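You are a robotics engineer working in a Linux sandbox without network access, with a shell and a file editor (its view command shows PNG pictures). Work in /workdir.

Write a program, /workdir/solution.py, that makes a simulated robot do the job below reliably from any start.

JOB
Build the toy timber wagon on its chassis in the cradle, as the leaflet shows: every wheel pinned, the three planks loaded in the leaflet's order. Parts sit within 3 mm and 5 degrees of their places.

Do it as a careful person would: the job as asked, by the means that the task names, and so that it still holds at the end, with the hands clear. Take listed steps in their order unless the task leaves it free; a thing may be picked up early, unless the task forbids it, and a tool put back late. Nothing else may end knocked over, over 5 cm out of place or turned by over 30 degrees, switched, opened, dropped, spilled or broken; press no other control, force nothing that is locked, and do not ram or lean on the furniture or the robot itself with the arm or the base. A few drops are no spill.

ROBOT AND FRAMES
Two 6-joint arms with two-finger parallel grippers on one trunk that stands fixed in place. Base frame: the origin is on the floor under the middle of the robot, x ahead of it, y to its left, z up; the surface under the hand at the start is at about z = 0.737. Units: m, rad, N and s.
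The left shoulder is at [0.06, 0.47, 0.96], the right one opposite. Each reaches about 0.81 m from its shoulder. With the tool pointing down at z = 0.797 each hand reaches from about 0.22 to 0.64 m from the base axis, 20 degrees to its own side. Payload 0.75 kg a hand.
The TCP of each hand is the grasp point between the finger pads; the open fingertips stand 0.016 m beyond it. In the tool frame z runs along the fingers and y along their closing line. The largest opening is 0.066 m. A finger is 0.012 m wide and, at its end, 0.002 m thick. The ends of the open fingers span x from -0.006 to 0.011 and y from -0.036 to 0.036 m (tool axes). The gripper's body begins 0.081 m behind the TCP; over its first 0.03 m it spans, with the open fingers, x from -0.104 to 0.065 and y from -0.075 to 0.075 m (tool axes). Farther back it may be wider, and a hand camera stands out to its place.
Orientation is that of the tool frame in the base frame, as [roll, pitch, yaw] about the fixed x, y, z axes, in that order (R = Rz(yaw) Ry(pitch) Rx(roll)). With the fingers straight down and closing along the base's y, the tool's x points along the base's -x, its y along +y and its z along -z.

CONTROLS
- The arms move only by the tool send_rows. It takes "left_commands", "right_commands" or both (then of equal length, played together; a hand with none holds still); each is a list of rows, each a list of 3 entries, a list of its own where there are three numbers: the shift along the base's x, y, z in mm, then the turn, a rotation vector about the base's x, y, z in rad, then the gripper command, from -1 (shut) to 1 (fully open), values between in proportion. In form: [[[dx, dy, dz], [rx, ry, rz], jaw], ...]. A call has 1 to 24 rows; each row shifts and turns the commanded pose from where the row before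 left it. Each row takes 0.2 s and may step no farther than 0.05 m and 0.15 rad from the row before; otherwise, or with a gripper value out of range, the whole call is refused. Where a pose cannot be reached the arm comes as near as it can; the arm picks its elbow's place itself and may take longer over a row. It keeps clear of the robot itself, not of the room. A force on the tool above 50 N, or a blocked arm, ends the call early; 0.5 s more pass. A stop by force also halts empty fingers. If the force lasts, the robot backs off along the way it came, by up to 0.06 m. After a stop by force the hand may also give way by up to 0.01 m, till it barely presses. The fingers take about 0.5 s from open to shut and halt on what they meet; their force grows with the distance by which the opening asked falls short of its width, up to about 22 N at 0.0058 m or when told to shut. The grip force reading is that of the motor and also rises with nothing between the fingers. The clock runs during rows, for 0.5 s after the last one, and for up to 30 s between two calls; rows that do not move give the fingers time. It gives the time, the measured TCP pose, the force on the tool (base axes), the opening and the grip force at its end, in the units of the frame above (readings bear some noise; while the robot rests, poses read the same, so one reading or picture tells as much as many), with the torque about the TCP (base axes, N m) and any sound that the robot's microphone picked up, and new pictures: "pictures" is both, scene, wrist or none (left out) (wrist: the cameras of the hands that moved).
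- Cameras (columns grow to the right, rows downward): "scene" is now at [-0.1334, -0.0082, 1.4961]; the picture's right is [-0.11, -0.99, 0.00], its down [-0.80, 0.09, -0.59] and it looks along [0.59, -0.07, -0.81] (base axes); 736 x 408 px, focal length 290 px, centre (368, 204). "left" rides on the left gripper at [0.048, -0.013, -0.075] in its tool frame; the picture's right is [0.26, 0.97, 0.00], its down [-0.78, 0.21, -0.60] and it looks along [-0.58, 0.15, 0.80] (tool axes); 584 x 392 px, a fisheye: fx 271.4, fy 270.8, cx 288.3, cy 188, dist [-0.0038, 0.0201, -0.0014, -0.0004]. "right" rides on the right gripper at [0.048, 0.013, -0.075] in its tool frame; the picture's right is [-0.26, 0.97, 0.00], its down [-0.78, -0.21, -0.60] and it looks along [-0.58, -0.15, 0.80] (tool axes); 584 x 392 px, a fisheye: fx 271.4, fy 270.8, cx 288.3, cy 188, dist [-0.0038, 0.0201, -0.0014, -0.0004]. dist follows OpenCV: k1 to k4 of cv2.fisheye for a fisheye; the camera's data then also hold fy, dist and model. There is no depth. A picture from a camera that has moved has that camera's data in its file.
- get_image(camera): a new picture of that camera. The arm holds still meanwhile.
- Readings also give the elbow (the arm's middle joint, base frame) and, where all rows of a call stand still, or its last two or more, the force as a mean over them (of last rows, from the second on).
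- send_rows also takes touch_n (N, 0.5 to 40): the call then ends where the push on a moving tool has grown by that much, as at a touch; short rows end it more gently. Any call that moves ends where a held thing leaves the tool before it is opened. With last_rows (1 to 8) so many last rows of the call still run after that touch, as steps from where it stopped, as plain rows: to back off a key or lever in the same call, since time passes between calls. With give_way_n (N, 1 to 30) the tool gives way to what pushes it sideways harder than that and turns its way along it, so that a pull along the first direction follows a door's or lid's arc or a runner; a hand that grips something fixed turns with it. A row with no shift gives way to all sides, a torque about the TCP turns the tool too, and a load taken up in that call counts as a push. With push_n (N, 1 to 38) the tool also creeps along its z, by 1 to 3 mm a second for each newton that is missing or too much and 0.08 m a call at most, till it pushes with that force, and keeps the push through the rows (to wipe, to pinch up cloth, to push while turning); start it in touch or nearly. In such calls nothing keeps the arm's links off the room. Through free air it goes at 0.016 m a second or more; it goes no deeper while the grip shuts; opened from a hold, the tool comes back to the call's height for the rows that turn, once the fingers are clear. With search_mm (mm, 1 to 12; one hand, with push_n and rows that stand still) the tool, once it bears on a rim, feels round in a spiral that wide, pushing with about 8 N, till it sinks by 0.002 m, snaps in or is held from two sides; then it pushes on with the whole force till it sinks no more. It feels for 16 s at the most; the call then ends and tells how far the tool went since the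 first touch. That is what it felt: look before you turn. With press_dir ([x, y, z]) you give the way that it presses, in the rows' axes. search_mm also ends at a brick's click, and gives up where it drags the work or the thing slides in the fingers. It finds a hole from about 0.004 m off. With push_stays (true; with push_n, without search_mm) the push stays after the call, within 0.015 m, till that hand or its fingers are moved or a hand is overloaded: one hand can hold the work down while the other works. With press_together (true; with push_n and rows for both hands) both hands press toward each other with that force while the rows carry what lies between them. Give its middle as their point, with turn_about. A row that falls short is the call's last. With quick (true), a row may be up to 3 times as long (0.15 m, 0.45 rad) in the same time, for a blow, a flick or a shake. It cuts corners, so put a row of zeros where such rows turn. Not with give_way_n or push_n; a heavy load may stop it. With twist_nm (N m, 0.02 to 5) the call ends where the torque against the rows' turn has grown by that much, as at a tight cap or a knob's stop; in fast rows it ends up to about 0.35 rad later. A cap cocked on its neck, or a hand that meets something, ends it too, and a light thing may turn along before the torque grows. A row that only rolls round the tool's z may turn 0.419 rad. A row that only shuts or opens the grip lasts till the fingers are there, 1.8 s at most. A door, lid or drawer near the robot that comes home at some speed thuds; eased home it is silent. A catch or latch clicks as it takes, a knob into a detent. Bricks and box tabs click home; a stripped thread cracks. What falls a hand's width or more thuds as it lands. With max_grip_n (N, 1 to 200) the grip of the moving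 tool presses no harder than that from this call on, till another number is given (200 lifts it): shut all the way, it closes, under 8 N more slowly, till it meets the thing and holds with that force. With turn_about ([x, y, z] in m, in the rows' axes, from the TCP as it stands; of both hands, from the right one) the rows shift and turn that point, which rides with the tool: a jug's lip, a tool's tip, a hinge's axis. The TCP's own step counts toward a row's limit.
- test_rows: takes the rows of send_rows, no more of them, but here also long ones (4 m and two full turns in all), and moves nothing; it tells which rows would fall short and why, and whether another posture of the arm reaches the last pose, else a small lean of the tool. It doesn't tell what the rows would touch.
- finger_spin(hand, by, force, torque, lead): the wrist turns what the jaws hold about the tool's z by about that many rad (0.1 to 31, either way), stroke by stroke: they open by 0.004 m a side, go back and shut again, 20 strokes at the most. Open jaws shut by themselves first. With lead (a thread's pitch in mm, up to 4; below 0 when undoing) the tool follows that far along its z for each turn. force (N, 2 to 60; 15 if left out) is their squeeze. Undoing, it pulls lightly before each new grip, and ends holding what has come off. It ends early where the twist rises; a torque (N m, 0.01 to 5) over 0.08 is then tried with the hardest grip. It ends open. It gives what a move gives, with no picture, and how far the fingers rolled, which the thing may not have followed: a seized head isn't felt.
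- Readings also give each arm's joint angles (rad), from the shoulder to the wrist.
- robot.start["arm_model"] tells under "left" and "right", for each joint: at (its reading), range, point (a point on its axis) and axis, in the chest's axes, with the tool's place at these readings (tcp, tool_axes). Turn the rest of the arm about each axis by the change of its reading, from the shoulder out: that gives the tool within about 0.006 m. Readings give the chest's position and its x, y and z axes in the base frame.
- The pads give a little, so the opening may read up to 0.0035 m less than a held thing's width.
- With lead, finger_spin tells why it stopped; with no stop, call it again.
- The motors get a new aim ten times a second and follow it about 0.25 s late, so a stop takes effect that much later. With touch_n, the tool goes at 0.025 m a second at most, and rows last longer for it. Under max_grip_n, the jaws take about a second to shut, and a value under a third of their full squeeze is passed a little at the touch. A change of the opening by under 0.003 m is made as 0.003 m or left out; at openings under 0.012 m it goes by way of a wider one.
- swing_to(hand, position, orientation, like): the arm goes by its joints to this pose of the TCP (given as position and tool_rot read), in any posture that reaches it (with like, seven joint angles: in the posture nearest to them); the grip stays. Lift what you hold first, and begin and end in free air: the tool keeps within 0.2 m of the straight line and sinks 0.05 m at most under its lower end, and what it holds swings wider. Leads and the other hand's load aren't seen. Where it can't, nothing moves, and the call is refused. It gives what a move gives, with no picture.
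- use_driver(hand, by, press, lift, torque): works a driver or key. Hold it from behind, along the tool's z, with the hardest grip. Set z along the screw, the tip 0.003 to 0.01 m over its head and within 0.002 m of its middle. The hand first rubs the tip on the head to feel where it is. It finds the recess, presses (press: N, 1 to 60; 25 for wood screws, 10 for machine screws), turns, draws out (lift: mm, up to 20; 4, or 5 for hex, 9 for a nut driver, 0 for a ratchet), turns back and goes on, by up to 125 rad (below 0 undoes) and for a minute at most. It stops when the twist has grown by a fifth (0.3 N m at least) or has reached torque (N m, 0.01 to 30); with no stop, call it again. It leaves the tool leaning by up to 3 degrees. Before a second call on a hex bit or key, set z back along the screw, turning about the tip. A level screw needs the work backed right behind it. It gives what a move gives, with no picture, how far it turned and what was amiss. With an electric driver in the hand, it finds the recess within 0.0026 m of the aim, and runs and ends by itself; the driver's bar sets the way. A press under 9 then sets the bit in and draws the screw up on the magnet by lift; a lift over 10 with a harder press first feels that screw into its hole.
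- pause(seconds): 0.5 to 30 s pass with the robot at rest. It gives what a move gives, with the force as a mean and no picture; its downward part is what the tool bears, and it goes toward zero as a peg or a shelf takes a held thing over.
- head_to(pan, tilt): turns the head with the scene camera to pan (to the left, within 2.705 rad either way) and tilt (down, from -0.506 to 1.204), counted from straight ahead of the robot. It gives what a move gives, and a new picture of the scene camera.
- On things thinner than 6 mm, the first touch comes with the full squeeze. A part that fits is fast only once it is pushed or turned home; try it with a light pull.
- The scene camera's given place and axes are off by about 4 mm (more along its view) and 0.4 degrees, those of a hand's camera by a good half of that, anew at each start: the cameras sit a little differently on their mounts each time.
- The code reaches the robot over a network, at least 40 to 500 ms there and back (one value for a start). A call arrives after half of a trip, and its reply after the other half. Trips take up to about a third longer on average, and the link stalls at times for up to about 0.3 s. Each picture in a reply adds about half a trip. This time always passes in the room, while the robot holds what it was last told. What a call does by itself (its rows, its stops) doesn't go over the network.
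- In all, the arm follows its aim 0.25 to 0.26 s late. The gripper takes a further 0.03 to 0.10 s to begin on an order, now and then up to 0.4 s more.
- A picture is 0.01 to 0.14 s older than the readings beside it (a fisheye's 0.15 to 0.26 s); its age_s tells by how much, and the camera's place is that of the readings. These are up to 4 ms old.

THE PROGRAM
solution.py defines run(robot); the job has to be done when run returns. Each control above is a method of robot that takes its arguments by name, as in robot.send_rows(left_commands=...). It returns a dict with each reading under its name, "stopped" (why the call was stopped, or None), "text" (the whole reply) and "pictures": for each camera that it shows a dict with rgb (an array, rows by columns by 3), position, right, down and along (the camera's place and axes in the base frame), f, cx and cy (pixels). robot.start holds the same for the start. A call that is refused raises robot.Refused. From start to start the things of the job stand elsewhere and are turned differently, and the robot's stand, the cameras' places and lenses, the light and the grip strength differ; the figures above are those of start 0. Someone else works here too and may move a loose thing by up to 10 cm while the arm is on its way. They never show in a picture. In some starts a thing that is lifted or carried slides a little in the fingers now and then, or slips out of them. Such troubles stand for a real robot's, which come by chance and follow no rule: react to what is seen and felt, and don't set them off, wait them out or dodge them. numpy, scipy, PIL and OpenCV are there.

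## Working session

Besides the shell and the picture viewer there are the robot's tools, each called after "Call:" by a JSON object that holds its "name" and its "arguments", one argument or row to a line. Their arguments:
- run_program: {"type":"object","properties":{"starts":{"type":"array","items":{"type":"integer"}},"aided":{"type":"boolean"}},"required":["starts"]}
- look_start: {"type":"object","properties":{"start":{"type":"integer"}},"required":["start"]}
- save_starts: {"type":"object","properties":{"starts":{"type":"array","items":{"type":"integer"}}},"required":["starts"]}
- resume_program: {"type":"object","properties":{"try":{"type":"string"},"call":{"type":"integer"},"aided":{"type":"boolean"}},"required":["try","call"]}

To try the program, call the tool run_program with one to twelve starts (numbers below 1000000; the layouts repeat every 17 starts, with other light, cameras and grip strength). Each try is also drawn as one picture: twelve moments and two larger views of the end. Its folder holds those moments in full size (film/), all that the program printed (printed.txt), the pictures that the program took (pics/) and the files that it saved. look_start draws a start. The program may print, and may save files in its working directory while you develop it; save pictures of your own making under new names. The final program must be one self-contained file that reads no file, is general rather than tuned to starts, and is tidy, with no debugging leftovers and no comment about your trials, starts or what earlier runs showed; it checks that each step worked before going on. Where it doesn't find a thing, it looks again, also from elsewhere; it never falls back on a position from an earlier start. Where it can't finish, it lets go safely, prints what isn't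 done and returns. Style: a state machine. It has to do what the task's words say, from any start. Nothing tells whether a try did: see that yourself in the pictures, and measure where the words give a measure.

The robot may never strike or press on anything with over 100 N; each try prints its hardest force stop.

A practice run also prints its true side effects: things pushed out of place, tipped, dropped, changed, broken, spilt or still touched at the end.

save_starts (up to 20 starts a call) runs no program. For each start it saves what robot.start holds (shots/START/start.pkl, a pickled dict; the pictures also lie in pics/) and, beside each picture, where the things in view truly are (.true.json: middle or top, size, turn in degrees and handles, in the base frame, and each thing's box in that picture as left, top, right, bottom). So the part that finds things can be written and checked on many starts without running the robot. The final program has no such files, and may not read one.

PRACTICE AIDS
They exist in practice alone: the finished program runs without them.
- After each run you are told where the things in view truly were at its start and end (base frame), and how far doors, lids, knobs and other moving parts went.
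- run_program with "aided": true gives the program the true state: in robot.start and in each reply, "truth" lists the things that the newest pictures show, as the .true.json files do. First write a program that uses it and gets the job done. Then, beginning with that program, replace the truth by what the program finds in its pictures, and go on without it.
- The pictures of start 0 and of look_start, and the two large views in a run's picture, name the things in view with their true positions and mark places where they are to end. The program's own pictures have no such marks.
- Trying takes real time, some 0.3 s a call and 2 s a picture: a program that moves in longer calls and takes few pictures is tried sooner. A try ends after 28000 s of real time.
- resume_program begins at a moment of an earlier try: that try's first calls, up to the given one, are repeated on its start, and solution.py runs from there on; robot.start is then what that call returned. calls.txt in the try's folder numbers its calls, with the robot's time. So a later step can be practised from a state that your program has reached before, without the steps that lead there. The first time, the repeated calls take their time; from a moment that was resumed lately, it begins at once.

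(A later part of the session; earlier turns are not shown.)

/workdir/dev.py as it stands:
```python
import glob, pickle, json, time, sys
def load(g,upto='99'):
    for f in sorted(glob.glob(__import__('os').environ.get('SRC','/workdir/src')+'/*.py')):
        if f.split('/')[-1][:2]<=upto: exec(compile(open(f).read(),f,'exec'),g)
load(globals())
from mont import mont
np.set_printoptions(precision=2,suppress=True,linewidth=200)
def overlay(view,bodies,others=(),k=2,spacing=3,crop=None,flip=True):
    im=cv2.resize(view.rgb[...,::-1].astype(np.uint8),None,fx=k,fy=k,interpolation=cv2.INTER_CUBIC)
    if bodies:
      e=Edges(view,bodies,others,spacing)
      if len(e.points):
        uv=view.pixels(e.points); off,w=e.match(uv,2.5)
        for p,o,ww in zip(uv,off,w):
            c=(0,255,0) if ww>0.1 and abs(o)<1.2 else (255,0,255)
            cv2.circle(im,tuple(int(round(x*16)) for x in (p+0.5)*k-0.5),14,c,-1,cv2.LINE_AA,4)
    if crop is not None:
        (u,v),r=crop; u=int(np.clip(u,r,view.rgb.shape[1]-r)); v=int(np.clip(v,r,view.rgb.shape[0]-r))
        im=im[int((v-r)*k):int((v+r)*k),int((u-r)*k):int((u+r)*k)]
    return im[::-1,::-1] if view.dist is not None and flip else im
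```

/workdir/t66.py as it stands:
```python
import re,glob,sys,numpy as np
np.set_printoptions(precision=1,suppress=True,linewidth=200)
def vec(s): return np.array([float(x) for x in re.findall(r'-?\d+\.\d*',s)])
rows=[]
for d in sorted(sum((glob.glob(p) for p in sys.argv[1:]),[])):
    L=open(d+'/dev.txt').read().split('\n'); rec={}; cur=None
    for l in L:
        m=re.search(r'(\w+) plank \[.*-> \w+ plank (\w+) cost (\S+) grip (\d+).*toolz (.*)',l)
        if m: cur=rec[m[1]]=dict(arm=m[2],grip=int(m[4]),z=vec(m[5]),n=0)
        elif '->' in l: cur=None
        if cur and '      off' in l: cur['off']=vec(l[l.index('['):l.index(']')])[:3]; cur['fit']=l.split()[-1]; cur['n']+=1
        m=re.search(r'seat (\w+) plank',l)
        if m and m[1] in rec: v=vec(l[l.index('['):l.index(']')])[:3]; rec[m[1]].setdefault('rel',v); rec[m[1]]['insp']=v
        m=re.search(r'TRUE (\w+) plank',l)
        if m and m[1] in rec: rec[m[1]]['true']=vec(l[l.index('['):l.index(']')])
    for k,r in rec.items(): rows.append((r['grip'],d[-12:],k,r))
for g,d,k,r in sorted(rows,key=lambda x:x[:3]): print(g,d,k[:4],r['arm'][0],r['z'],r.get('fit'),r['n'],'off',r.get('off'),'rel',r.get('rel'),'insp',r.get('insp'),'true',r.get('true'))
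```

```bash
cd /workdir && cat src/*.py > solution.py; cp -r runs/043_* data/logs/; grep -v "mv " data/logs/043_start265/dev.txt | awk '/TRUE reddish/ {f=1} f' | grep -vE "look_at|seat (front|rear)|== " | cut -c1-210 | head -120
```

```text
753    TRUE reddish plank [ 0.3 -0.   0.1] 0
753    reddish plank [ 30.    0.4 111.9] -> None left cost 1.39 grip 15 risk 0 open 55 toolz [ 5.  -0.  -8.7]
756    sight 0.91/656 0.98/131 fix [-0.7  0.7 -0.2] d [ 0.2 -0.5 -0.1] [-0.9 -0.2 -0.4] rel [-16.3   0.9  26.7] F [-1.3  1.8  0.6] true-seen [ 2.9  1.  -0.3] tilt 0
758    sight 0.93/623 0.99/132 fix [-0.9  0.8 -0.1] d [-0.1  0.1  0. ] [-0.1 -0.  -0.1] rel [-6.3  0.4 11.9] F [-0.3  0.8  0.3] true-seen [ 3.   1.  -0.2] tilt 0
761    !! ['stopped in row 6 (left hand): the held thing left the tool; the commanded pose is now the measured one'] {'stopped': 'stopped in row 6 (left hand): the held thing left the tool; the commanded pose i
761 ## SETBACK stopped in row 6 (left hand): the held thing left the tool; the commanded pose is now the measured one
768    ident reddish plank 1 0.84 [ 71.7 -96.8   5.7] tilt 0 true-seen [-40.6 100.1 105.5] tilt 0
776    ident reddish plank 2 0.43 [ 55.5   6.1 102.1] tilt 71 true-seen [-24.3  -2.8   9.1] tilt 0
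780    ident reddish plank 1 0.72 [ 137.6 -147.8    5.8] tilt 0 
787    ident reddish plank 1 0.74 [127.6 153.2   6.1] tilt 0 
841    ident reddish plank 1 0.57 [ 91.5 -96.6  51.1] tilt 109 true-seen [-60.4  99.9  60.1] tilt 0
846    ident reddish plank 2 0.46 [ 79.1 -27.2  89.1] tilt 129 true-seen [-47.9  30.5  22.1] tilt 0
905    pale plank [ 29.2  -0.1 100.5] -> pale plank left cost 2.21 grip 9 risk 0 open 55 toolz [ 2.6 -0.1 -9.7]
909    sight 0.84/580 0.69/93 fix [-0.7  0.6 -0.1] d [ 0.6 -0.1 -0.4] [-9.9 -1.4  0.1] rel [-20.6   0.5  28.7] F [-1.9  4.2  0.1] true-seen [12.7  2.7 -1.4] tilt 0
911    sight 0.84/478 0.67/86 fix [-1.1  0.6 -0.2] d [ 0.3  0.1 -0.1] [-0.7 -0.7  0.1] rel [-2.9  1.1 10.1] F [ 3.5 -5.4  0.2] true-seen [13.4  3.4 -1.5] tilt 0
917    watch 0.86/382 0.20/11 0.94/50 0.95/51 fix [-0.6  0.5 -0.3] inhand [ 3.2 -0.1 -5.6  0.1 -0.  -1.2] gap 41.8 F [ 0.2 -0.8 -1.4]
919    watch 0.93/386 0.87/46 0.87/46 0.87/45 fix [-0.5  0.7 -0.4] inhand [ 3.2 -0.1 -5.6  0.1 -0.  -1.2] gap 41.8 F [-3.4  4.1 -1.8]
919       off [ 0.1  3.  63.2 -0.  -0.1  0. ] depth 35.7 0.92/169
922    watch 0.88/360 0.96/56 0.96/56 0.96/56 fix [-0.6  0.5 -0.2] inhand [ 3.2 -0.1 -5.6  0.1 -0.  -1.2] gap 41.8 F [ 0.2 -1.  -0.3]
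922       off [-0.3 -0.5 29.4 -0.3 -0.4  0. ] depth 35.7 0.90/194
926    watch 0.83/378 0.58/36 0.58/34 0.57/33 0.62/36 0.60/65 0.08/2 0.77/84 fix [-1.5  0.9 -0.2] inhand [11.9 -0.2 -3.4  0.4  0.2 -1.2] gap 41.8 F [-0.1 -0.7  6.9]
926       off [ 9.  -2.1 11.7 -0.4 -0.8 -0.3] depth 35.7 0.85/233
930    watch 0.90/381 0.94/102 0.94/102 0.94/102 fix [-1.4  1.  -0.3] inhand [11.9 -0.2 -3.4  0.4  0.2 -1.2] gap 41.8 F [ 1.3 -0.3  4.8]
930       off [ 4.  -0.3 11.6 -0.4 -0.8  0.2] depth 35.7 0.90/208
934    watch 0.90/382 0.95/102 0.95/103 0.95/103 fix [-1.1  1.  -0.2] inhand [11.9 -0.2 -3.4  0.4  0.2 -1.2] gap 41.8 F [ 2.1 -2.8 10. ]
934       off [ 3.9 -0.4 11.6 -0.6 -1.   0.1] depth 35.7 0.90/209
938    watch 0.88/371 0.95/102 0.94/103 0.94/103 fix [-1.1  1.1 -0.3] inhand [11.9 -0.2 -3.4  0.4  0.2 -1.2] gap 41.8 F [-2.   4.2  4.5]
938       off [ 3.6 -0.4 11.6 -0.5 -0.9  0.1] depth 35.7 0.91/209
942    watch 0.91/389 0.95/102 0.94/103 0.94/103 fix [-1.1  1.3 -0.3] inhand [11.9 -0.2 -3.4  0.4  0.2 -1.2] gap 41.8 F [-0.3  1.8  7.3]
942       off [ 3.5 -0.5 11.6 -0.5 -0.9  0.1] depth 35.7 0.91/209
946    watch 0.94/404 0.95/103 0.94/103 0.94/103 fix [-1.2  1.4 -0.3] inhand [11.9 -0.2 -3.4  0.4  0.1 -1.2] gap 41.8 F [ 1.9 -0.8  9.9]
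946       off [ 3.1 -0.7 11.5 -0.6 -1.1  0. ] depth 35.7 0.92/214
950    watch 0.92/416 0.95/102 0.88/95 0.92/99 fix [-1.1  1.4 -0.3] inhand [11.9 -0.2 -3.4  0.4  0.1 -1.2] gap 41.8 F [-0.   1.6  7.2]
950       off [ 3.1 -1.1 11.6 -0.6 -0.9  0.1] depth 35.7 0.92/219
954    watch 0.92/393 0.96/103 0.94/102 0.95/104 fix [-1.   1.5 -0.3] inhand [11.9 -0.2 -3.4  0.4  0.1 -1.2] gap 41.8 F [ 1.7 -1.2 10.5]
954       off [ 2.7 -1.1 11.5 -0.6 -0.9 -0.1] depth 35.7 0.92/211
957    seat pale plank 1 0.98/113 11.2 [ 3.4 -1.  11.2 -0.1 -0.3 -0.3] True true-seen [  3.6   0.1 -12.4] tilt 0
962    seat pale plank 1 0.53/77 10.9 [ 4.1 -0.8 10.9  0.1 -0.1 -0.2] True true-seen [  3.1  -0.1 -12.1] tilt 0
967    seat pale plank 2 0.57/170 11.2 [ 5.1 -0.9 11.2 -0.  -0.2 -0.2] True true-seen [  1.9   0.  -12.4] tilt 0
972    seat pale plank 3 0.55/236 11.1 [ 4.6 -0.9 11.1 -0.1 -0.1 -0.3] True true-seen [  2.9   0.1 -12.3] tilt 0
976    seat pale plank 4 0.59/337 11.2 [ 4.3 -1.  11.2 -0.1 -0.1 -0.3] True true-seen [  2.6   0.1 -12.4] tilt 0
979    seat pale plank 5 0.58/417 11.2 [ 4.5 -1.  11.2 -0.1 -0.1 -0.3] True true-seen [  2.8   0.1 -12.4] tilt 0
983    seat pale plank 6 0.60/517 11.2 [ 4.  -1.  11.2 -0.1 -0.1 -0.3] True true-seen [  2.7   0.1 -12.4] tilt 0
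983 ## SETBACK the pale plank is not home
990    seat dark plank 1 0.88/102 1.5 [-1.2 -0.8 -0.7 -0.  -0.1  0.2] True true-seen [2.4 0.3 0.1] tilt 0
1000    pale plank [ 34.   -1.4 111.1] -> pale plank left cost 1.86 grip 15 risk 0 open 55 toolz [ 5.  -0.1 -8.7]
1005    sight 0.86/638 0.94/118 fix [-0.3  1.1  0.1] d [ 0.1 -0.3  0.1] [-1.4 -0.1  0.1] rel [-17.8   0.9  26.3] F [-2.7  3.3  1.3] true-seen [  3.3   0.6 -12. ] tilt 0
1007    sight 0.90/609 0.94/119 fix [-0.6  1.3 -0.1] d [ 0.   0.1 -0.1] [0.  0.1 0.2] rel [-4.4 -0.  12.3] F [-0.2 -0.6  1.3] true-seen [  3.3   0.5 -12.2] tilt 0
1013    watch 0.87/458 0.84/92 0.94/105 0.94/105 fix [-0.4  1.5 -0.4] inhand [ 0.6 -0.2  2.9  0.2 -0.9 -0.1] gap 41.5 F [ 1.2 -0.1  5.6]
1013       off [ 4.4 -2.1 11.6 -0.8  0.2 -0.2] depth 35.7 0.87/413
1017    watch 0.87/457 0.91/101 0.90/100 0.90/100 fix [ 1.2  1.6 -0.7] inhand [ 0.6 -0.2  2.9  0.2 -0.9 -0.1] gap 41.5 F [0.2 0.6 8.4]
1017       off [ 4.  -2.5 11.5 -0.6 -0.3 -0.5] depth 35.7 0.86/403
1021    watch 0.82/426 0.90/101 0.92/103 0.92/103 fix [ 2.   1.7 -0.3] inhand [ 0.6 -0.2  2.9  0.2 -0.9 -0.1] gap 41.5 F [-0.1 -1.1 10. ]
1021       off [ 3.7 -2.5 11.7 -0.5 -0.6 -0.6] depth 35.7 0.87/410
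1025    watch 0.81/414 0.89/98 0.90/99 0.90/99 fix [ 2.   1.6 -0.7] inhand [ 0.6 -0.2  2.9  0.2 -0.9 -0.1] gap 41.5 F [-0.2  0.6  8.1]
1025       off [ 3.1 -2.3 11.6 -0.7 -0.9 -0.5] depth 35.7 0.86/404
1029    watch 0.82/418 0.52/56 0.91/98 0.91/98 fix [ 2.   1.5 -0.2] inhand [ 1.1 -0.4  2.7  0.2 -2.  -0.2] gap 41.5 F [-0.9  0.4  8.2]
1029       off [ 3.1 -2.1 12.  -0.7  0.3 -0.3] depth 35.7 0.87/411
1033    watch 0.82/416 0.58/65 0.93/101 0.92/101 fix [ 2.   1.7 -0.6] inhand [ 1.3 -0.4  2.6  0.2 -3.2 -0.3] gap 41.5 F [-1.8  4.6  5.7]
1033       off [ 3.  -2.3 12.2 -0.8  0.2 -0.3] depth 35.7 0.88/421
1037    watch 0.82/395 0.48/54 0.93/103 0.94/102 fix [ 1.4  1.7 -0.5] inhand [ 1.5 -0.5  2.4  0.2 -4.6 -0.3] gap 41.5 F [-2.2  3.9  5.9]
1037       off [ 2.8 -2.5 12.4 -0.8  0.2 -0.2] depth 35.7 0.89/426
1041    watch 0.82/399 0.50/55 0.94/104 0.94/102 fix [ 1.3  1.8 -0.6] inhand [ 1.  -0.3  2.8  0.3 -6.  -0.2] gap 41.5 F [-2.5  3.5  6.8]
1041       off [ 2.6 -2.6 11.7 -0.4  0.6 -0.2] depth 35.7 0.86/425
1044    seat pale plank 1 0.92/119 12.4 [ 3.1 -2.5 12.4  0.   0.3 -0.2] True true-seen [  4.3   1.7 -13.5] tilt 0
1049    wagon x -0.2 0.78/571 0.85/180
1049    seat pale plank 1 0.49/70 7.2 [2.4 0.5 7.2 0.6 0.  0.2] True true-seen [ 4.3 -1.3 -8.4] tilt 0
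1054    seat pale plank 2 0.51/156 6.7 [ 3.   0.9  6.7  0.6 -0.3 -0.1] True true-seen [ 3.7 -1.7 -7.9] tilt 0
1059    seat pale plank 3 0.43/186 inf [ 3.   0.9  6.7  0.6 -0.3 -0.1] True true-seen [ 4.1 -1.7 -7.9] tilt 0
1063    seat pale plank 4 0.37/212 inf [ 3.   0.9  6.7  0.6 -0.3 -0.1] True true-seen [ 3.7 -1.7 -7.9] tilt 0
1066    seat pale plank 5 0.38/275 inf [ 3.   0.9  6.7  0.6 -0.3 -0.1] True true-seen [ 3.7 -1.7 -7.9] tilt 0
1070    seat pale plank 6 0.35/310 inf [ 3.   0.9  6.7  0.6 -0.3 -0.1] True true-seen [ 3.4 -1.7 -7.9] tilt 0
1070 ## SETBACK the pale plank is not home
1075    ident pale plank 1 0.62 [ 45.5 117.9   6.3] tilt 0 true-seen [ -10.1 -118.7   92.9] tilt 0
1082    ident reddish plank 1 0.60 [ 75.4 118.7   6.2] tilt 0 true-seen [ -41.1 -121.5  105. ] tilt 0
1088    ident reddish plank 1 0.54 [ 165.2 -147.9    8.6] tilt 29 true-seen [-130.9  145.2  102.6] tilt 0
1095    ident reddish plank 1 0.86 [115.7  86.5  40.9] tilt 118 
```

```bash
cd /workdir && python t66.py 'data/logs/043_*'
```

```text
7 043_start243 dark l [ 2.6  0.  -9.7] 0.92/376 2 off [0.1 0.2 3.7] rel [0.5 0.1 0.6] insp [-0.7 -0.7 -0.3] true [-0.7 -1.5  0.2]
7 043_start260 dark l [ 2.6 -0.  -9.7] 0.90/373 2 off [0.2 0.3 3. ] rel [ 0.6  0.5 -0.1] insp [ 0.  -0.2  0.5] true [0.2 0.2 0.2]
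7 043_start262 dark l [ 2.6 -0.  -9.7] 0.82/345 2 off [-0.9  0.1  1.3] rel [-0.7 -0.1  0. ] insp [-0.4  0.2 -0.2] true [-1.  -0.1  0.4]
8 043_start267 dark l [ 2.6  0.1 -9.7] 0.76/345 2 off [0.3 0.1 2.7] rel [-0.5  0.6 -0.1] insp [ 0.3  0.5 -0.6] true [-0.2  0.5  0.2]
9 043_start243 pale l [ 2.6  0.  -9.7] 0.89/241 2 off [-0.1 -0.9  3.2] rel [ 0.1 -0.9  0.3] insp [ 0.1 -0.6 -1.8] true [ 0.3 -2.5 -0.4]
9 043_start260 pale l [ 2.6  0.  -9.7] 0.93/268 1 off [-0.1  0.7  1.7] rel [ 0.5  0.7 -0.7] insp [0.7 0.1 0.5] true [ 1.2  0.2 -0.4]
9 043_start261 dark l [ 2.6  0.  -9.7] 0.88/280 2 off [-0.5 -0.2  2.5] rel [-0.3 -0.2 -0.3] insp [-0.  -0.1 -0.2] true [-0.7 -0.3 -0. ]
9 043_start261 pale l [ 2.6 -0.  -9.7] 0.89/294 2 off [ 0.1 -0.4  2.1] rel [ 0.  -0.4 -0.2] insp [ 0.1 -0.1 -0.3] true [ 0.3 -0.4 -0.6]
9 043_start262 pale l [ 2.6  0.  -9.7] 0.86/254 1 off [-0.2  0.3  1.9] rel [-0.6  0.2 -0.8] insp [-0.2 -0.  -0.1] true [-0.  -0.2 -0.3]
9 043_start263 dark l [ 2.6  0.  -9.7] 0.82/273 5 off [-0.1 -0.1  2.3] rel [-0.4 -0.4 -1.2] insp [-0.5 -0.1 -0.1] true [ 0.3  0.1 -0.9]
9 043_start263 pale l [ 2.6  0.1 -9.7] 0.92/300 3 off [-0.3  0.6  3.1] rel [ 0.8 -0.9 -0.4] insp [ 0.7 -0.6 -0.9] true [ 1.5 -0.7 -0.1]
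9 043_start263 redd l [-2.6  0.  -9.7] 0.94/270 3 off [ 0.2 -0.2  1.8] rel [ 1.3 -1.  -0.6] insp [ 1.3 -0.6 -0.7] true [ 1.5 -0.7 -0.3]
9 043_start265 dark l [ 2.6 -0.  -9.7] 0.93/286 4 off [-0.1  0.8  3.9] rel [-0.1  0.6  0.1] insp [-1.2 -0.8 -0.7] true [-0.7  0.   0.2]
9 043_start266 dark l [ 2.6  0.  -9.7] 0.95/282 5 off [-0.8  0.8  2.4] rel [-1.4  0.4 -0.4] insp [-0.7  0.4  0.6] true [ 0.2  0.6 -0.4]
9 043_start267 pale l [ 2.6  0.  -9.7] 0.90/261 1 off [-0.2 -0.4  4. ] rel [-0.  -0.3  0. ] insp [ 0.1 -0.  -0.3] true [ 0.8  0.5 -0.1]
13 043_start266 pale r [ 5.   0.  -8.6] 0.90/561 7 off [ 0.3 -0.8  1.7] rel [ 0.8 -0.7  0.2] insp [ 0.6 -0.2 -0.3] true [ 1.1 -0.4 -0. ]
15 043_start243 redd l [ 5.   0.  -8.7] 0.87/379 2 off [-0.2 -0.8  2.9] rel [ 0.1 -1.1 -0.1] insp [ 0.4 -0.5 -0.6] true [ 0.3 -1.5  0.1]
15 043_start260 redd l [ 5.   0.  -8.7] 0.93/414 2 off [ 0.6 -0.2  1.4] rel [ 0.5 -0.9 -1.5] insp [ 1.  -0.3 -1.7] true [ 1.2 -1.8  0. ]
15 043_start261 redd l [ 5.   0.  -8.7] 0.92/411 8 off [-0.4 -1.2  2.4] rel [-0.4 -1.2 -0.3] insp [-0.  -0.8 -0.7] true None
15 043_start262 redd l [ 5.  -0.  -8.7] 0.86/389 2 off [0.  0.7 2.9] rel [-0.5  0.5 -0.6] insp [-0.2  0.8 -0.5] true [0.1 0.8 0.1]
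15 043_start265 pale l [ 5.  -0.1 -8.7] 0.86/425 8 off [ 2.6 -2.6 11.7] rel [ 3.1 -2.5 12.4] insp [3.  0.9 6.7] true None
15 043_start267 redd l [ 5.   0.  -8.7] 0.89/384 2 off [0.1 0.7 2.2] rel [ 0.1  1.1 -0.2] insp [ 0.6  1.3 -0. ] true [0.8 1.5 0.6]
19 043_start265 redd l [ 6.4 -0.  -7.7] 0.91/534 2 off [ 0.1 -0.   1.7] rel [-0.1  0.1 -0.5] insp [ 0.9  0.4 -0.1] true [ 0.3 -0.   0.1]
19 043_start266 redd l [ 6.5 -0.  -7.6] 0.92/575 1 off [ 0.4 -0.3  2.7] rel [ 0.7 -0.3  0.3] insp [ 0.7 -0.2  0.3] true [1.2 0.5 0.3]
```

```bash
cd /workdir && cat src/65_find.py; for d in data/logs/0{17,27,33,35,43}_*; do awk -v d=${d##*/} '/ -> /{p=$0; n++} /== (pick|carry|put_aside|insert|press|draw_near|close)/{s=$3; t=$5} /SETBACK.*(left the tool|slipped|does not show)/{print d, n, s, t, substr(p,1,75), substr($0,index($0,"SETBACK")+8,24)}' $d/dev.txt; done
```

```text
# ---------------------------------------------------------------- finding loose parts

class Stain:
    """Where a view shows the paint of a kind of part in front of the known things.

    The bench tints what lies on it, so there every change of colour counts, and bare wood may show none.
    """

    def __init__(self, view, bodies, kind):
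        rows, columns = view.tint.shape[:2]
        pixels = np.moveaxis(np.mgrid[0:rows:2, 0:columns:2][::-1], 0, -1) + 0.5
        depth, paint, normal, _ = cast(view.pose[:3, 3], view.rays(pixels.reshape(-1, 2)), bodies + view.hand)
        paint[~view.shows(pixels).ravel()] = PAINT["robot"]
        self.depth, paint, top = (a.reshape(pixels.shape[:2]).repeat(2, 0).repeat(2, 1)
                                  for a in (np.float32(np.minimum(depth, 1e4)), np.uint8(paint), normal[:, 2] > 0.5))
        self.view, tint = view, view.soft(0.7)
        seen = {p: np.median(tint[top & (paint == p)], 0) for p in np.flatnonzero(np.bincount(paint[top]) > 150)}
        lit = TINTS + seen.get(PAINT["board"], TINTS[PAINT["board"]]) - TINTS[PAINT["board"]]
        behind = np.array([seen.get(p, own) for p, own in enumerate(lit)])
        contrast = self.weighed(lit[PAINT[kind.paint]] - behind)
        telling = (norm(contrast) > 0.15) & np.isin(list(PAINT), ("board", "fixture", "blue"))
        telling[PAINT["bench"]], on_bench = True, norm((tint - behind[PAINT["bench"]]) * TINT_WEIGHT) / 0.55
        around = [near(paint, np.ones((5, 5))) for near in (cv2.erode, cv2.dilate)] + [paint]
        self.telling = np.float32(telling[around].all(0))
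        shares = [np.where(p == PAINT["bench"], on_bench, self.share(self.weighed(tint - behind[p]), contrast[p]))
                  for p in around]
        width = int(3.5 * np.median(kind.half) * view.focal[0] / np.percentile(self.depth[paint > PAINT["finger"]], 5))
        narrow = cv2.morphologyEx(np.float32(shares).min(0) * self.telling, cv2.MORPH_TOPHAT, np.ones((width, width)))
        self.like = np.clip(3 * narrow - 0.6, 0, 1)
        if norm(TINTS[PAINT[kind.paint]] - TINTS[PAINT["bench"]]) < 0.2:
            self.telling *= np.where(paint == PAINT["bench"], 0.3 + 0.7 * self.like, 1)

    @staticmethod
    def weighed(change):
        """A change of tint, with less weight on darkening, which a shadow may cause."""
        return np.concatenate([change[..., :1] * np.where(change[..., :1] > 0, 0.7, 0.25), change[..., 1:]], -1)

    @staticmethod
    def share(change, contrast):
        """How much of the contrast shows in a change of tint. A slight change of brightness alone does not tell."""
        toward, hue = (np.maximum((change[..., i:] * unit(contrast[..., i:])).sum(-1), 0) for i in (0, 1))
        glare = np.maximum(change[..., 0] - 0.1, 0) + (contrast[..., 0] < 0)
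        share = np.minimum(toward / np.clip(norm(contrast), 0.2, 0.5), (hue + glare) / 0.14)
        return share * np.clip(5 * toward / (norm(change) + 1e-6) - 1.7, 0, 1)

    def blobs(self, kind):
        """The middles of the stains that are large enough, a little in front of their backdrop."""
        mask = cv2.morphologyEx(np.uint8(self.like > 0.5), cv2.MORPH_OPEN, np.ones((3, 3)))
        scale = self.depth / self.view.focal[0] * (self.depth < 480)
        thick = cv2.distanceTransform(mask, cv2.DIST_L2, 3) * scale
        count, labels = cv2.connectedComponents(mask)
        areas = np.bincount(labels.ravel(), scale.ravel() ** 2)
        for label in 1 + np.flatnonzero(areas[1:] > 0.3 * np.prod(np.sort(kind.half)[1:])):
            row, column = np.unravel_index((thick * (labels == label)).argmax(), mask.shape)
            if thick[row, column] > 0.4 * kind.half.min():
                ray = self.view.rays(np.array([column, row]))
                yield self.view.pose[:3, 3] + ray * (self.depth[row, column] - 1.5 * kind.half.min())

    def covers(self, points):
        """For each point, whether it shows in a stain (1), beside the stains (-1) or not at all (0)."""
        pixels = self.view.pixels(points)
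        shown = self.view.shows(pixels) & (sample(self.depth, pixels) > norm(points - self.view.pose[:3, 3]) - 3)
        return (2 * sample(self.like, pixels) - 1) * sample(self.telling, pixels) * shown


def settle(site, views, kind, place, spread, *but):
    """Fits a part to the views, starting from a pose, with a spread in the work frame's axes."""
    fit = Fit(views, [Part(kind, place)], site.scene(*but), pose(place[:3, 3]), spread, 2.5).search(250).refine((3, 2))
    return fit.motion @ place, fit


class Finder:
    """Looks for parts of one kind that are not accounted for."""

    def __init__(self, site, kind, views):
        self.site, self.kind = site, kind
        self.stains = [Stain(view, site.scene(), kind) for view in views]
        bench = site.room()[:1]
        self.ground, self.props = Relief([site.jig] + bench, 1, (0,)), Relief(site.known() + bench, 2, (2,))
        self.core = kind.hull[np.linspace(0, len(kind.hull) - 1, 48).astype(int)] * (1 - 1.7 / kind.half)

    def vote(self, spot):
        """How well the views agree that something of the kind's thickness is near a spot, and where."""
        half = self.kind.half.min()
        centres = spot + RNG.normal(0, 0.6 * half, (30, 3))
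        covers = np.array([stain.covers(centres[:, None] + 0.5 * half * np.vstack([X, Y, Z, -X, -Y, -Z]))
                           / norm(spot - stain.view.pose[:3, 3]) ** 2 for stain in self.stains])
        votes = covers.sum((0, 2)) / (abs(covers).sum((0, 2)) + 3 / 250 ** 2)
        return votes.max(), centres[votes.argmax()]

    def spots(self):
        votes, spots = [self.vote(spot) for stain in self.stains for spot in stain.blobs(self.kind)], []
        for vote, spot in sorted(votes, key=first, reverse=True):
            if vote > 0.2 and all(norm(spot - other) > 0.5 * self.kind.half.max() for other in spots):
                spots.append(spot)
        return spots[:10]

    def guesses(self, stains, spot):
        """Poses near a spot that fill the stains, lying or leaning freely. The usual way to lie comes first."""
        seeds = [(turn(Z, yaw) @ rest)[:3, :3] for rest in self.kind.rests for yaw in (0, 90, 180, 270)]
        free = np.repeat(np.arange(len(seeds) + 12) >= len(seeds), 64)
        poses = np.repeat([pose(R=R) for R in [*seeds, *Rotation.create_group("T").as_matrix()]], 64, 0)
        poses[:, :3, 3] = spot - np.einsum("nij,nj->ni", poses[:, :3, :3], RNG.choice(self.core, len(poses)) * 0.7)
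        ray = spot - stains[0].view.pose[:3, 3]
        floors = spot[2] - self.ground.above(spot + RNG.normal(0, 10, (len(poses), 3)) * (1, 1, 0))[:, 0]
        poses[:, :3, 3] += np.outer(floors - apply(poses, self.core)[..., 2].min(1), ray / ray[2])
        for step in 0.8 ** np.arange(13):
            jolt = RNG.normal(0, step, (len(poses), 6)) * (np.arange(len(poses)) % 64 > 0)[:, None]
            jolt[:, 3:5] *= free[:, None]
            poses[:, :3, :3] = Rotation.from_rotvec(0.45 * jolt[:, 3:]).as_matrix() @ poses[:, :3, :3]
            poses[:, :3, 3] += jolt[:, :3] * (2 + self.kind.half.max() / 10)
            gap = self.ground.above(apply(poses, self.core)).min((1, 2)) - 1.7
            poses[:, 2, 3] -= np.where(free, np.minimum(gap, 0), gap)
            best = np.argsort(-self.merit(stains, poses).reshape(-1, 64))[:, :4]
            poses = poses[np.tile(best + np.arange(0, len(poses), 64)[:, None], 16).ravel()]
        merit = self.merit(stains, poses[::64]) - 0.08 * free[::64]
        merit[merit[:4].argmax()] += 0.4
        lodgings = [(self.cover(stains, place[None])[0], place, True) for place in self.lodgings(spot)]
        return sorted([*zip(merit, poses[::64], free[::64]), *sorted(lodgings, key=first)[-1:]], key=first)[::-1]

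    def lodgings(self, spot):
        """Poses near a spot in the jig's stands or on the way into a seat."""
        places = self.kind.berths + [self.site.home(seat) @ pose(height * Z) for seat in self.site.empty(self.kind)
                                     for height in np.arange(0, seat.depth, 5)]
        return [place for place in places if norm(place[:3, 3] - spot) < self.kind.half.max() + 15]

    def cover(self, stains, poses):
        covers = np.array([stain.covers(apply(poses, self.core)) for stain in stains])
        return covers.mean(2).sum(0) / (abs(covers).mean(2).sum(0).max() + 0.1)

    def hover(self, poses):
        """How far a part in these poses would have to fall or topple to rest on something."""
        points = apply(poses, self.core)
        around, gaps = (points - points.mean(1, keepdims=True))[..., :2], self.props.above(points)[..., 0]
        contact = unit(around[np.arange(len(poses)), gaps.argmin(1)])
        return np.where(np.einsum("npi,ni->np", around, contact) < 5, gaps, np.inf).min(1).clip(1.7) - 1.7

    def merit(self, stains, poses):
        """A pose explains the stains the better, the broader the side that it shows within them."""
        rays = unit(poses[:, None, :3, 3] - [stain.view.pose[:3, 3] for stain in stains]) @ poses[:, :3, :3]
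        breadth = norm(rays * self.kind.half.min() / self.kind.half).mean(1)
        return self.cover(stains, poses) * np.sqrt(breadth) - 0.015 * self.hover(poses)

    def identify(self, spot, *hunches):
        """How surely a part lies at a spot, from 0 to 1, and its pose."""
        near = spot + RNG.normal(0, 0.2 * self.kind.half.max(), (40, 3)) * (1, 1, 0)
        stains = sorted(self.stains, key=lambda s: -abs(s.covers(near)).mean() / norm(spot - s.view.pose[:3, 3]))[:3]
        tries = []
        for _, place, free in self.guesses(stains, spot):
            if all(self.kind.apart(place, other) > 4 for other, _ in tries):
                tries.append((place, free))
        tries = tries[:3 + 3 * len(stains)] + [(hunch, True) for hunch in hunches]
        best = max([self.judge(stains, *trial) for trial in tries], key=first)
        return max(best, self.judge(stains, best[1], True), key=first)

    def judge(self, stains, place, free):
        """The more of its outline shows, the less a part's colour counts, which its own shade may hide."""
        slack = 1 + self.kind.half.min() / 2.5
        spread = (2, 2, 2, 8, 8, 8) if free else (slack, slack, 0.5, 0.1, 0.1, 8)
        place, fit = settle(self.site, [stain.view for stain in stains], self.kind, place, spread)
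        colour = 0.75 + 0.5 * self.cover(stains, place[None])[0] + max(fit.count - fit.missing, 0) / 200
        sure = fit.found * fit.count / (fit.count + 8) * min(1, colour)
        sure *= min(1, 0.5 + min(map(fit.support, place[:3, :3].T)))
        return sure - np.clip(0.025 * self.hover(place[None])[0], 0.05 * free, 0.3), place

    def candidates(self):
        return sorted(map(self.identify, self.spots()), key=first, reverse=True)
017_start30 8 pick 641 265    linchpin [-163.3   10.7    5.9] -> rear left linchpin left cost 4.19 the linchpin does not sh
017_start30 18 pick 1107 488    dark plank [-49.7 288.3  13.8] -> dark plank left cost 0.93 grip 7 r stopped in row 7 (left h
017_start40 7 pick 557 242    linchpin [-169.4  -79.1    5.6] -> rear right linchpin right cost 0. the linchpin does not sh
027_start120 10 carry 712 304    linchpin [-90.6 120.9   5.7] -> rear left linchpin left cost 0.84 gr stopped in row 6 (left h
027_start121 4 carry 482 164    small wheel [-95.7 195.9  28.9] -> front left wheel left cost 0.60 g stopped in row 7 (left h
027_start125 3 carry 410 148    small wheel [ -96.4 -197.6   28.9] -> front right wheel right cost 0 stopped in row 10 (right
027_start145 22 carry 1543 622    pale plank [-48.4 356.   13.4] -> pale plank left cost 0.78 grip 13  stopped in row 12 (left 
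033_start171 2 pick 311 117    bolster [  79.8 -144.9    9.9] -> None right cost 0.30 grip 4 risk 0 stopped in row 7 (right 
033_start172 4 pick 420 167    small wheel [-95.8 196.1  28.8] -> front left wheel left cost 0.60 g stopped in row 7 (left h
033_start172 5 pick 463 186    small wheel [-94.5 196.   29.1] -> front left wheel left cost 2.00 g stopped in row 7 (left h
033_start172 6 pick 553 225    small wheel [-92.4 166.1  22.6] -> front left wheel left cost 3.37 g stopped in row 7 (left h
033_start172 7 pick 587 242    small wheel [-89.  168.   22.2] -> front left wheel left cost 4.39 g stopped in row 5 (left h
033_start172 8 pick 678 281    small wheel [-89.3 170.1  21.4] -> front left wheel left cost 4.80 g stopped in row 3 (left h
033_start173 16 carry 1156 447    stake [-115.2 -340.4   41. ] -> front right stake right cost 0.19 gr stopped in row 5 (right 
033_start177 2 pick 352 125    small wheel [ -97.  -199.    29.2] -> front right wheel right cost 0 stopped in row 7 (right 
033_start177 4 pick 434 165    small wheel [ -96.1 -224.8   20.9] -> front left wheel left cost 5.0 stopped in row 4 (left h
033_start177 21 pick 1343 586    pale plank [-48.5 357.6  13.5] -> pale plank left cost 0.62 grip 13  stopped in row 7 (left h
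033_start178 18 insert 1054 487    stake [-107.4 -317.6   38.1] -> front right stake right cost 0.22 gr the stake does not show 
033_start178 18 insert 1072 487    stake [-107.4 -317.6   38.1] -> front right stake right cost 0.22 gr the stake does not show 
033_start179 4 carry 510 169    large wheel [  -0.2 -198.3   36.6] -> rear right wheel right cost 0. stopped in row 5 (right 
033_start179 8 carry 736 262    linchpin [-130.   -58.5    5.8] -> front right linchpin right cost 3 stopped in row 6 (right 
035_start183 4 carry 504 168    large wheel [  -0.3 -203.9   37.6] -> rear right wheel right cost 0. stopped in row 15 (right
035_start183 10 pick 833 317    linchpin [   2.4 -293.3    5.6] -> None right cost 13.98 grip 124 ri the linchpin has slipped
035_start186 4 carry 492 174    large wheel [  -0.1 -198.    36.9] -> rear right wheel right cost 0. stopped in row 4 (right 
043_start260 9 put_aside 660 273    linchpin [-142.7 -379.3    5.2] -> None right cost 1.30 grip 41 risk stopped in row 7 (right 
043_start263 12 pick 837 357    linchpin [-135.6 -283.8    5.3] -> None right cost 8.78 grip 21 risk the linchpin does not sh
043_start265 24 pick 1736 753    reddish plank [ 30.    0.4 111.9] -> None left cost 1.39 grip 15 ris stopped in row 6 (left h
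043_start266 1 carry 268 94    small wheel [ -97.1 -199.2   29.2] -> front right wheel right cost 0. stopped in row 12 (right
043_start267 17 carry 1061 494    dark plank [-47.  272.9  13.1] -> dark plank left cost 0.66 grip 9 r stopped in row 5 (left h
```

```bash
cd /workdir && grep -v "mv " data/logs/043_start243/dev.txt | awk '/dark plank \[/ && /->/ {f=1} f' | grep -vE "look_at|seat (front|rear)|== |TRUE (front|rear)" | sed 's/ tilt 0//; s/  */ /g' | cut -c1-170 | head -100; cat lg.py
```

```text
502 dark plank [-48.4 280.1 13.5] -> dark plank left cost 0.79 grip 9 risk 0 open 55 toolz [-2.6 0. -9.7]
507 sight 0.85/336 1.00/130 fix [-0.4 0.3 -0.8] d [-0.2 -0.2 0.1] [ 0.2 0.1 -0.5] rel [-7.9 -0.4 27.8] F [-2.8 0.9 0.5] true-seen [ 0.6 -3.3 1.9]
509 sight 0.85/313 1.00/134 fix [-0.5 0.2 -0.9] d [ 0.1 -0.1 0.1] [-0. -0.1 -0. ] rel [-3.4 0.2 11.3] F [-0.1 0.8 1.1] true-seen [ 0.6 -3.2 1.9]
513 watch 0.87/285 0.99/104 0.98/104 0.98/105 fix [-0.2 0.1 -0.8] inhand [-1.1 -0. -1.6 0.1 0. -0. ] gap 41.4 F [ 0.3 0.4 -2.4]
517 watch 0.86/430 0.67/35 1.00/55 1.00/55 fix [ 0.3 0.2 -2. ] inhand [-1.7 0. 0.9 0.3 -2.7 -0.5] gap 41.4 F [ 0.2 -1.1 0.1]
517 wagon x 0.9 0.84/121 0.94/333
517 off [ 0.5 0.4 70.8 0. 2.9 0.6] depth 47.3 0.91/168
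520 watch 0.87/467 0.97/58 0.97/59 0.97/59 fix [-0.1 0.2 -1.6] inhand [-1.7 0. 0.9 0.3 -2.7 -0.5] gap 41.4 F [-2.5 3. -1.2]
520 off [-0.4 1.4 39.1 0.4 0.1 0.5] depth 47.3 0.88/271
524 watch 0.88/455 0.98/112 0.98/112 0.98/112 fix [-0.1 -0.1 -1.9] inhand [-1.7 0. 0.9 0.3 -2.7 -0.5] gap 41.4 F [ 0.1 0.3 -1.4]
524 off [0.7 0.8 3.2 0.2 0.1 0.3] depth 47.3 0.90/302
526 watch 0.87/449 0.99/113 0.99/113 0.98/112 fix [-0.8 0. -1.8] inhand [-1.7 0. 0.9 0.3 -2.7 -0.5] gap 41.4 F [ 3.1 -3.3 -1.1]
526 off [ 0.1 0.4 2.6 0. -0.1 0.2] depth 47.3 0.90/297
529 seat dark plank 1 0.91/112 0.6 [ 0.3 0.3 0.3 -0. -0.1 0.2] True true-seen [-0.1 -3.5 0.7]
534 seat dark plank 1 0.94/153 0.5 [ 0.1 0.5 -0. -0.1 -0.2 0. ] True true-seen [ 0.6 -3.6 1.1]
539 seat dark plank 2 0.92/319 0.6 [-0. 0.5 0.1 -0.1 -0. 0.1] True true-seen [ 0.2 -3.6 1. ]
544 seat dark plank 3 0.91/457 0.6 [ 0.3 0.4 -0. -0.1 -0. 0.1] True true-seen [ 0.2 -3.6 1. ]
548 seat dark plank 4 0.92/622 0.6 [-0.3 0.4 0. 0.1 -0. 0.1] True true-seen [ 0.2 -3.5 1. ]
552 seat dark plank 5 0.93/781 0.5 [-0. 0.4 0.1 -0.1 -0. 0.1] True true-seen [ 0.2 -3.5 1. ]
557 seat dark plank 6 0.93/934 0.7 [-0.4 0.4 0.1 -0. 0. 0.1] True true-seen [-0. -3.5 0.9]
557 ## SETBACK the dark plank is not home
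557 dark plank [28.2 0.4 88.9] -> dark plank left cost 1.41 grip 7 risk 0 open 55 toolz [ 2.6 0. -9.7]
561 sight 0.87/771 0.93/119 fix [-1. -0.3 -1.7] d [ 0. -0.2 -0. ] [ 0.9 -0.1 -0. ] rel [-8.3 -1.6 32.4] F [-0.9 0.4 1.1] true-seen [-0.9 -3.4 1. ]
563 sight 0.88/670 0.94/124 fix [-1. 0. -1.7] d [0.2 0. 0. ] [-0.5 -0. -0.5] rel [-3.6 1. 12.8] F [ 0. -0.4 1.6] true-seen [-0.4 -3.4 1.5]
568 watch 0.88/496 0.98/67 0.98/67 0.98/67 fix [-1.3 0.1 -2. ] inhand [ 0.6 0. 0.3 -0. 0. 0. ] gap 41.4 F [-0.5 -0.1 -1.6]
568 off [-0.8 -0. 3.8 -0.2 0.4 0.4] depth 47.3 0.90/360
571 watch 0.88/503 0.97/68 0.98/69 0.98/69 fix [-1.4 -0. -1.6] inhand [ 0.6 0. 0.3 -0. 0. 0. ] gap 41.4 F [-0.6 -0.4 -1.1]
571 off [ 0.1 0.2 3.7 -0.1 0.1 0.1] depth 47.3 0.92/376
574 seat dark plank 1 0.92/117 0.6 [ 0.5 0.1 0.6 0. -0.1 -0. ] True true-seen [-0.6 -3.2 0.5]
579 seat dark plank 1 0.93/159 0.4 [ 0. 0.2 0.1 -0.2 -0.2 -0.2] True true-seen [ 0.1 -3.3 0.9]
579 pale plank [-48.3 355.7 13.4] -> pale plank left cost 0.57 grip 13 risk 0 open 55 toolz [-5. 0. -8.7]
583 sight 0.75/137 0.99/147 fix [ 1.3 0.4 -0.6] d [-0.3 0.9 0. ] [ 2.4 0.3 -0.3] rel [-16.1 0. 25.1] F [-2.7 0.6 1. ] true-seen [-1.3 -4.1 1.8]
585 sight 0.71/80 1.00/148 fix [ 1.1 0.7 -0.7] d [-0.2 0.2 0.2] [ 0.4 0.2 -0.2] rel [-6.7 0.3 9.5] F [-1.9 1.2 1.4] true-seen [-1.7 -4.3 2. ]
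589 watch 0.71/91 0.98/132 0.98/132 0.98/132 fix [ 0.6 0.4 -0.7] inhand [-0.1 0.1 0.4 0.1 -0.1 0.2] gap 41.4 F [-0.3 1.1 -1.9]
593 watch 0.91/466 0.92/59 0.92/59 0.91/58 fix [-2. -0.4 -1.7] inhand [-0.1 0.1 0.4 0.1 -0.1 0.2] gap 41.4 F [-1.9 2. -1.1]
593 off [-2.2 -1.5 63.7 -0.1 -0.3 0.4] depth 35.7 0.92/359
596 watch 0.89/524 1.00/77 0.98/75 0.98/75 fix [-1. 0.1 -1.8] inhand [-0.1 0.1 0.4 0.1 -0.1 0.2] gap 41.4 F [ 0.3 -0.2 0.2]
596 off [ 1.8 -0.2 28.9 -0.6 0.2 -0.1] depth 35.7 0.89/459
600 watch 0.90/574 0.97/126 0.97/126 0.97/126 fix [-0.2 0.4 -1.8] inhand [-0.1 0.1 0.4 0.1 -0.1 0.2] gap 41.4 F [-0.9 2.9 -0.3]
600 off [ 1.1 0.1 2.5 -0.3 0.3 0.2] depth 35.7 0.91/523
604 watch 0.85/548 0.99/128 0.99/128 0.99/128 fix [-0.9 0.3 -2.1] inhand [-0.1 0.1 0.4 0.1 -0.1 0.2] gap 41.4 F [ 1.3 -3.2 -1.3]
604 off [-1.1 -2. 4.1 -0.5 -0.5 -0.2] depth 35.7 0.85/481
607 watch 0.91/570 0.98/124 0.98/124 0.98/125 fix [-0.5 0.3 -1.7] inhand [-0.1 0.1 0.4 0.1 -0.1 0.2] gap 41.4 F [-1.2 1. -0.8]
607 off [ 0.6 -0.3 2.9 0.2 0.6 0.1] depth 35.7 0.90/507
610 seat pale plank 1 0.98/133 1.0 [ 0.9 -0.4 0.1 0.1 -0. 0.1] True true-seen [-1. -3.7 0.4]
615 seat pale plank 1 0.91/141 1.1 [ 1.1 0. -0.3 0.1 -0.2 0. ] True true-seen [-0.7 -4.1 0.8]
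619 seat pale plank 2 0.91/281 1.8 [ 1.8 -0. -0.3 -0. -0. 0.1] True true-seen [-1.6 -4.1 0.7]
623 seat pale plank 3 0.97/439 1.4 [ 1.4 -0. -0.3 -0. -0.1 0.1] True true-seen [-1. -4.1 0.7]
627 seat pale plank 4 0.96/594 1.1 [ 1.1 -0. -0.2 0. -0.1 0.1] True true-seen [-1.2 -4.1 0.7]
631 seat pale plank 5 0.97/747 1.2 [ 1.2 -0. -0.2 0. -0.1 0.1] True true-seen [-1. -4.1 0.6]
636 wagon x 0.1 0.85/742 0.87/209
636 seat pale plank 6 0.97/897 0.8 [ 0.8 -0.1 -0.2 0. -0.1 0.1] True true-seen [-1.3 -4.1 0.6]
636 ## SETBACK the pale plank is not home
636 pale plank [ 29.8 -0.1 100.2] -> pale plank left cost 1.19 grip 9 risk 0 open 55 toolz [ 2.6 0. -9.7]
640 sight 0.85/656 1.00/123 fix [ 0.2 -0.4 -1.7] d [ 0.3 -0.1 -0.2] [ 0.2 -0.5 -0.2] rel [-7.3 1.1 29.6] F [0.4 0.5 0.4] true-seen [-1.6 -3.6 0.9]
642 sight 0.87/629 1.00/128 fix [ 0. -0.6 -1.6] d [ 0.1 0.1 -0.1] [-0. -0.1 -0.2] rel [-3.7 0.5 13.8] F [0.2 0.1 1.1] true-seen [-1.6 -3.5 1.1]
647 watch 0.88/439 0.78/51 0.97/62 0.97/62 fix [ 0.2 -0.2 -2. ] inhand [ 0.8 0.1 -1.1 -0.1 0.1 0.3] gap 41.7 F [-0.1 0.2 -3.2]
647 off [-0.1 -0.3 5.9 0. 0.1 0. ] depth 35.7 0.89/250
651 watch 0.89/439 0.96/64 0.95/62 0.96/63 fix [-0.4 -0.1 -1.9] inhand [ 0.8 0.1 -1.1 -0.1 0.1 0.3] gap 41.7 F [-0.4 0.9 -0.8]
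651 off [-0.1 -0.9 3.2 -0.3 -0.1 -0. ] depth 35.7 0.89/241
654 seat pale plank 1 1.00/126 1.0 [ 0.1 -0.9 0.3 0.1 -0.1 -0. ] True true-seen [-0.7 -3.2 0.2]
659 seat pale plank 1 0.89/147 0.6 [ 0.2 -0.5 -0.2 0.1 -0.2 -0.1] True true-seen [-0.7 -3.6 0.7]
659 reddish plank [103.5 260.9 13.6] -> reddish plank left cost 0.62 grip 13 risk 0 open 55 toolz [-0. -5. -8.7]
663 sight 0.92/293 0.99/147 fix [1.7 0.6 0.1] d [-0.2 -0. -0.4] [ 1.9 0.2 -0.3] rel [-13. -0.7 26.4] F [-2.5 1. 0.7] 
665 sight 0.92/287 1.00/148 fix [1.4 0.4 0.1] d [ 0.1 0. -0. ] [-0. 0.1 0. ] rel [-5.7 0.4 10.1] F [-3.2 0.4 0.9] 
669 watch 0.92/281 1.00/135 1.00/135 1.00/135 fix [ 1.6 0.5 -0.1] inhand [ 0.8 0.1 -1.5 -0. -0.2 0. ] gap 41.4 F [ 1.7 0.4 -3. ]
674 watch 0.89/431 0.96/67 0.97/68 0.97/68 fix [-1.9 -0.5 -1.9] inhand [ 0.8 0.1 -1.5 -0. -0.2 0. ] gap 41.4 F [0.5 0.6 1.3]
674 off [-3. -0.7 48.8 0.2 -0.1 0.2] depth 24.1 0.94/378
677 watch 0.88/474 0.97/76 0.97/75 0.97/75 fix [-1. -0. -1.8] inhand [ 0.8 0.1 -1.5 -0. -0.2 0. ] gap 41.4 F [-0.8 0.2 0.5]
677 off [ 1.3 0.2 17.9 -0.6 0.3 0. ] depth 24.1 0.88/434
679 watch 0.90/522 1.00/79 1.00/79 1.00/79 fix [-0.8 0.1 -1.6] inhand [ 0.8 0.1 -1.5 -0. -0.2 0. ] gap 41.4 F [-0.9 1.2 1.7]
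679 off [-0.1 0.4 2.1 -0.4 0.3 0.4] depth 24.1 0.89/470
682 seat reddish plank 1 0.99/143 0.5 [ 0.2 -0.1 0.1 0. -0.1 0.4] True true-seen [-1. -4. 0.8]
687 seat reddish plank 1 0.98/179 0.4 [ 0.1 0.2 -0.2 -0.1 -0.3 0.3] True true-seen [-1. -4.3 1. ]
691 wagon x 0.6 0.77/702 0.90/232
691 seat reddish plank 2 0.87/310 1.0 [-0.9 0.1 -0.1 -0. -0.1 0.5] True 
695 wagon x -1.0 0.78/659 0.83/88
695 seat reddish plank 3 0.89/477 0.7 [ 0.6 0.1 -0.1 -0.1 -0.1 0.4] True 
699 wagon x 0.5 0.78/591 0.86/254
699 seat reddish plank 4 0.89/627 1.0 [-0.8 0.1 -0.1 0. -0.1 0.5] True 
702 seat reddish plank 5 0.91/816 0.5 [ 0.1 0.1 -0.1 -0.1 -0.1 0.5] True 
706 wagon x 1.4 0.81/724 0.87/140
706 seat reddish plank 6 0.90/955 1.0 [-0.8 0.1 -0.1 -0.1 -0.1 0.5] True 
706 ## SETBACK the reddish plank is not home
706 reddish plank [ 29.5 0.1 111.9] -> reddish plank left cost 0.80 grip 15 risk 0 open 55 toolz [ 5. 0. -8.7]
709 sight 0.79/648 1.00/137 fix [ 1.8 -0.1 -1.9] d [ 0.1 0.1 -0.2] [ 1.5 -0.3 -0.4] rel [-15.8 -1. 25.7] F [-1.5 3.4 0. ] true-seen [-3.5 -3.9 1.3]
711 sight 0.82/585 0.98/130 fix [ 1.7 0.4 -1.8] d [ 0. 0.2 -0.1] [-0.1 0. -0. ] rel [-5.6 0.5 11.7] F [-0.3 -0. 0.5] true-seen [-3.4 -3.9 1.4]
717 watch 0.84/456 0.98/118 0.99/119 0.99/119 fix [ 0.9 0.7 -2.3] inhand [-0. 0. 1.6 0. 0. -0. ] gap 41.4 F [ 1.9 -1.7 -2.8]
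717 off [-0.3 1.1 3.3 -0.8 -0.4 -0.2] depth 24.1 0.87/367
720 watch 0.84/465 0.99/119 0.98/117 0.98/117 fix [ 0.2 0.6 -2. ] inhand [-0. 0. 1.6 0. 0. -0. ] gap 41.4 F [-1.6 3.5 -0.4]
720 off [-0.2 -0.8 2.9 -0.5 -0.1 -0. ] depth 24.1 0.87/379
723 seat reddish plank 1 1.00/134 1.3 [ 0.1 -1.1 -0.1 -0. -0.1 0.2] True true-seen [-1.8 -4. 1. ]
728 wagon x -0.9 0.79/637 0.92/174
728 seat dark plank 1 0.71/75 1.3 [-0.7 -0.7 -0.3 0.2 -0. -0.5] True true-seen [-0.9 -4.4 1.4]
728 seat pale plank 1 0.75/56 0.7 [ 0.1 -0.6 -1.8 0.1 -0.1 0.1] True true-seen [-0.8 -5.5 2.2]
728 seat reddish plank 1 0.95/138 0.7 [ 0.4 -0.5 -0.6 -0.1 -0.4 -0. ] True true-seen [-1.1 -4.6 1.5]
732 wagon x 1.9 0.80/592 0.81/220
732 TRUE dark plank [-0.7 -1.5 0.2] 0
732 TRUE pale plank [ 0.3 -2.5 -0.4] 0
732 TRUE reddish plank [ 0.3 -1.5 0.1] 0
from dev import *
class Log:
    def __init__(s,d):
        s.d=d if '/' in d else 'runs/'+d; s.L=pickle.load(open(s.d+'/log.pkl','rb'))
        for h in ('left','right'):
            F=sorted(glob.glob(f'{s.d}/pics/*_{h}.png'),key=lambda f:int(f.split('/')[-1].split('_')[0])); own=[l for l in s.L if l['side']==h]
            for l,f in zip(own,F[1:]): l['file']=f
        s.by={l['n']:l for l in s.L}
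    def get(s,n):
        l=s.by[n]; p=json.load(open(l['file'][:-3]+'json')); p['rgb']=cv2.imread(l['file'])[...,::-1]; v=View(p); v.pose=l['pose']
        site=Site(l['frame'],l['scale']); site.chassis.pose=l['chassis']; site.first_frame=l.get('first',l['frame'])
        for p,P in zip(site.parts,l['parts']): p.pose=P
        v.riders=[Body("hand", finger_solids(l['gap'], grow=0.3) + palm_solids(l['gap']), inv(l['mount']))]
        held=None
        if l['held'] is not None: held=Part(site.parts[l['held']].kind,v.pose@inv(l['mount'])@l['in_hand'])
        return l,v,site,held
    def show(s,n,k=2,r=None,raw=False,at=None):
        l,v,site,held=s.get(n); c=v.pixels(apply(v.pose@inv(l['mount']),FINGERTIP+5*Z) if at is None else np.array(at,float))
        return overlay(v,[] if raw else site.known()+([held] if held else []),site.room(),k=k,crop=r and (c,r))
if __name__=='__main__':
    # lg.py run cols k radius n...   (n with r suffix = raw)
    g=Log(sys.argv[1]); N=sys.argv[5:]
    mont([g.show(int(n.rstrip('r')),float(sys.argv[3]),int(sys.argv[4]) or None,n.endswith('r')) for n in N],cols=int(sys.argv[2]),k=1,labels=N)
```

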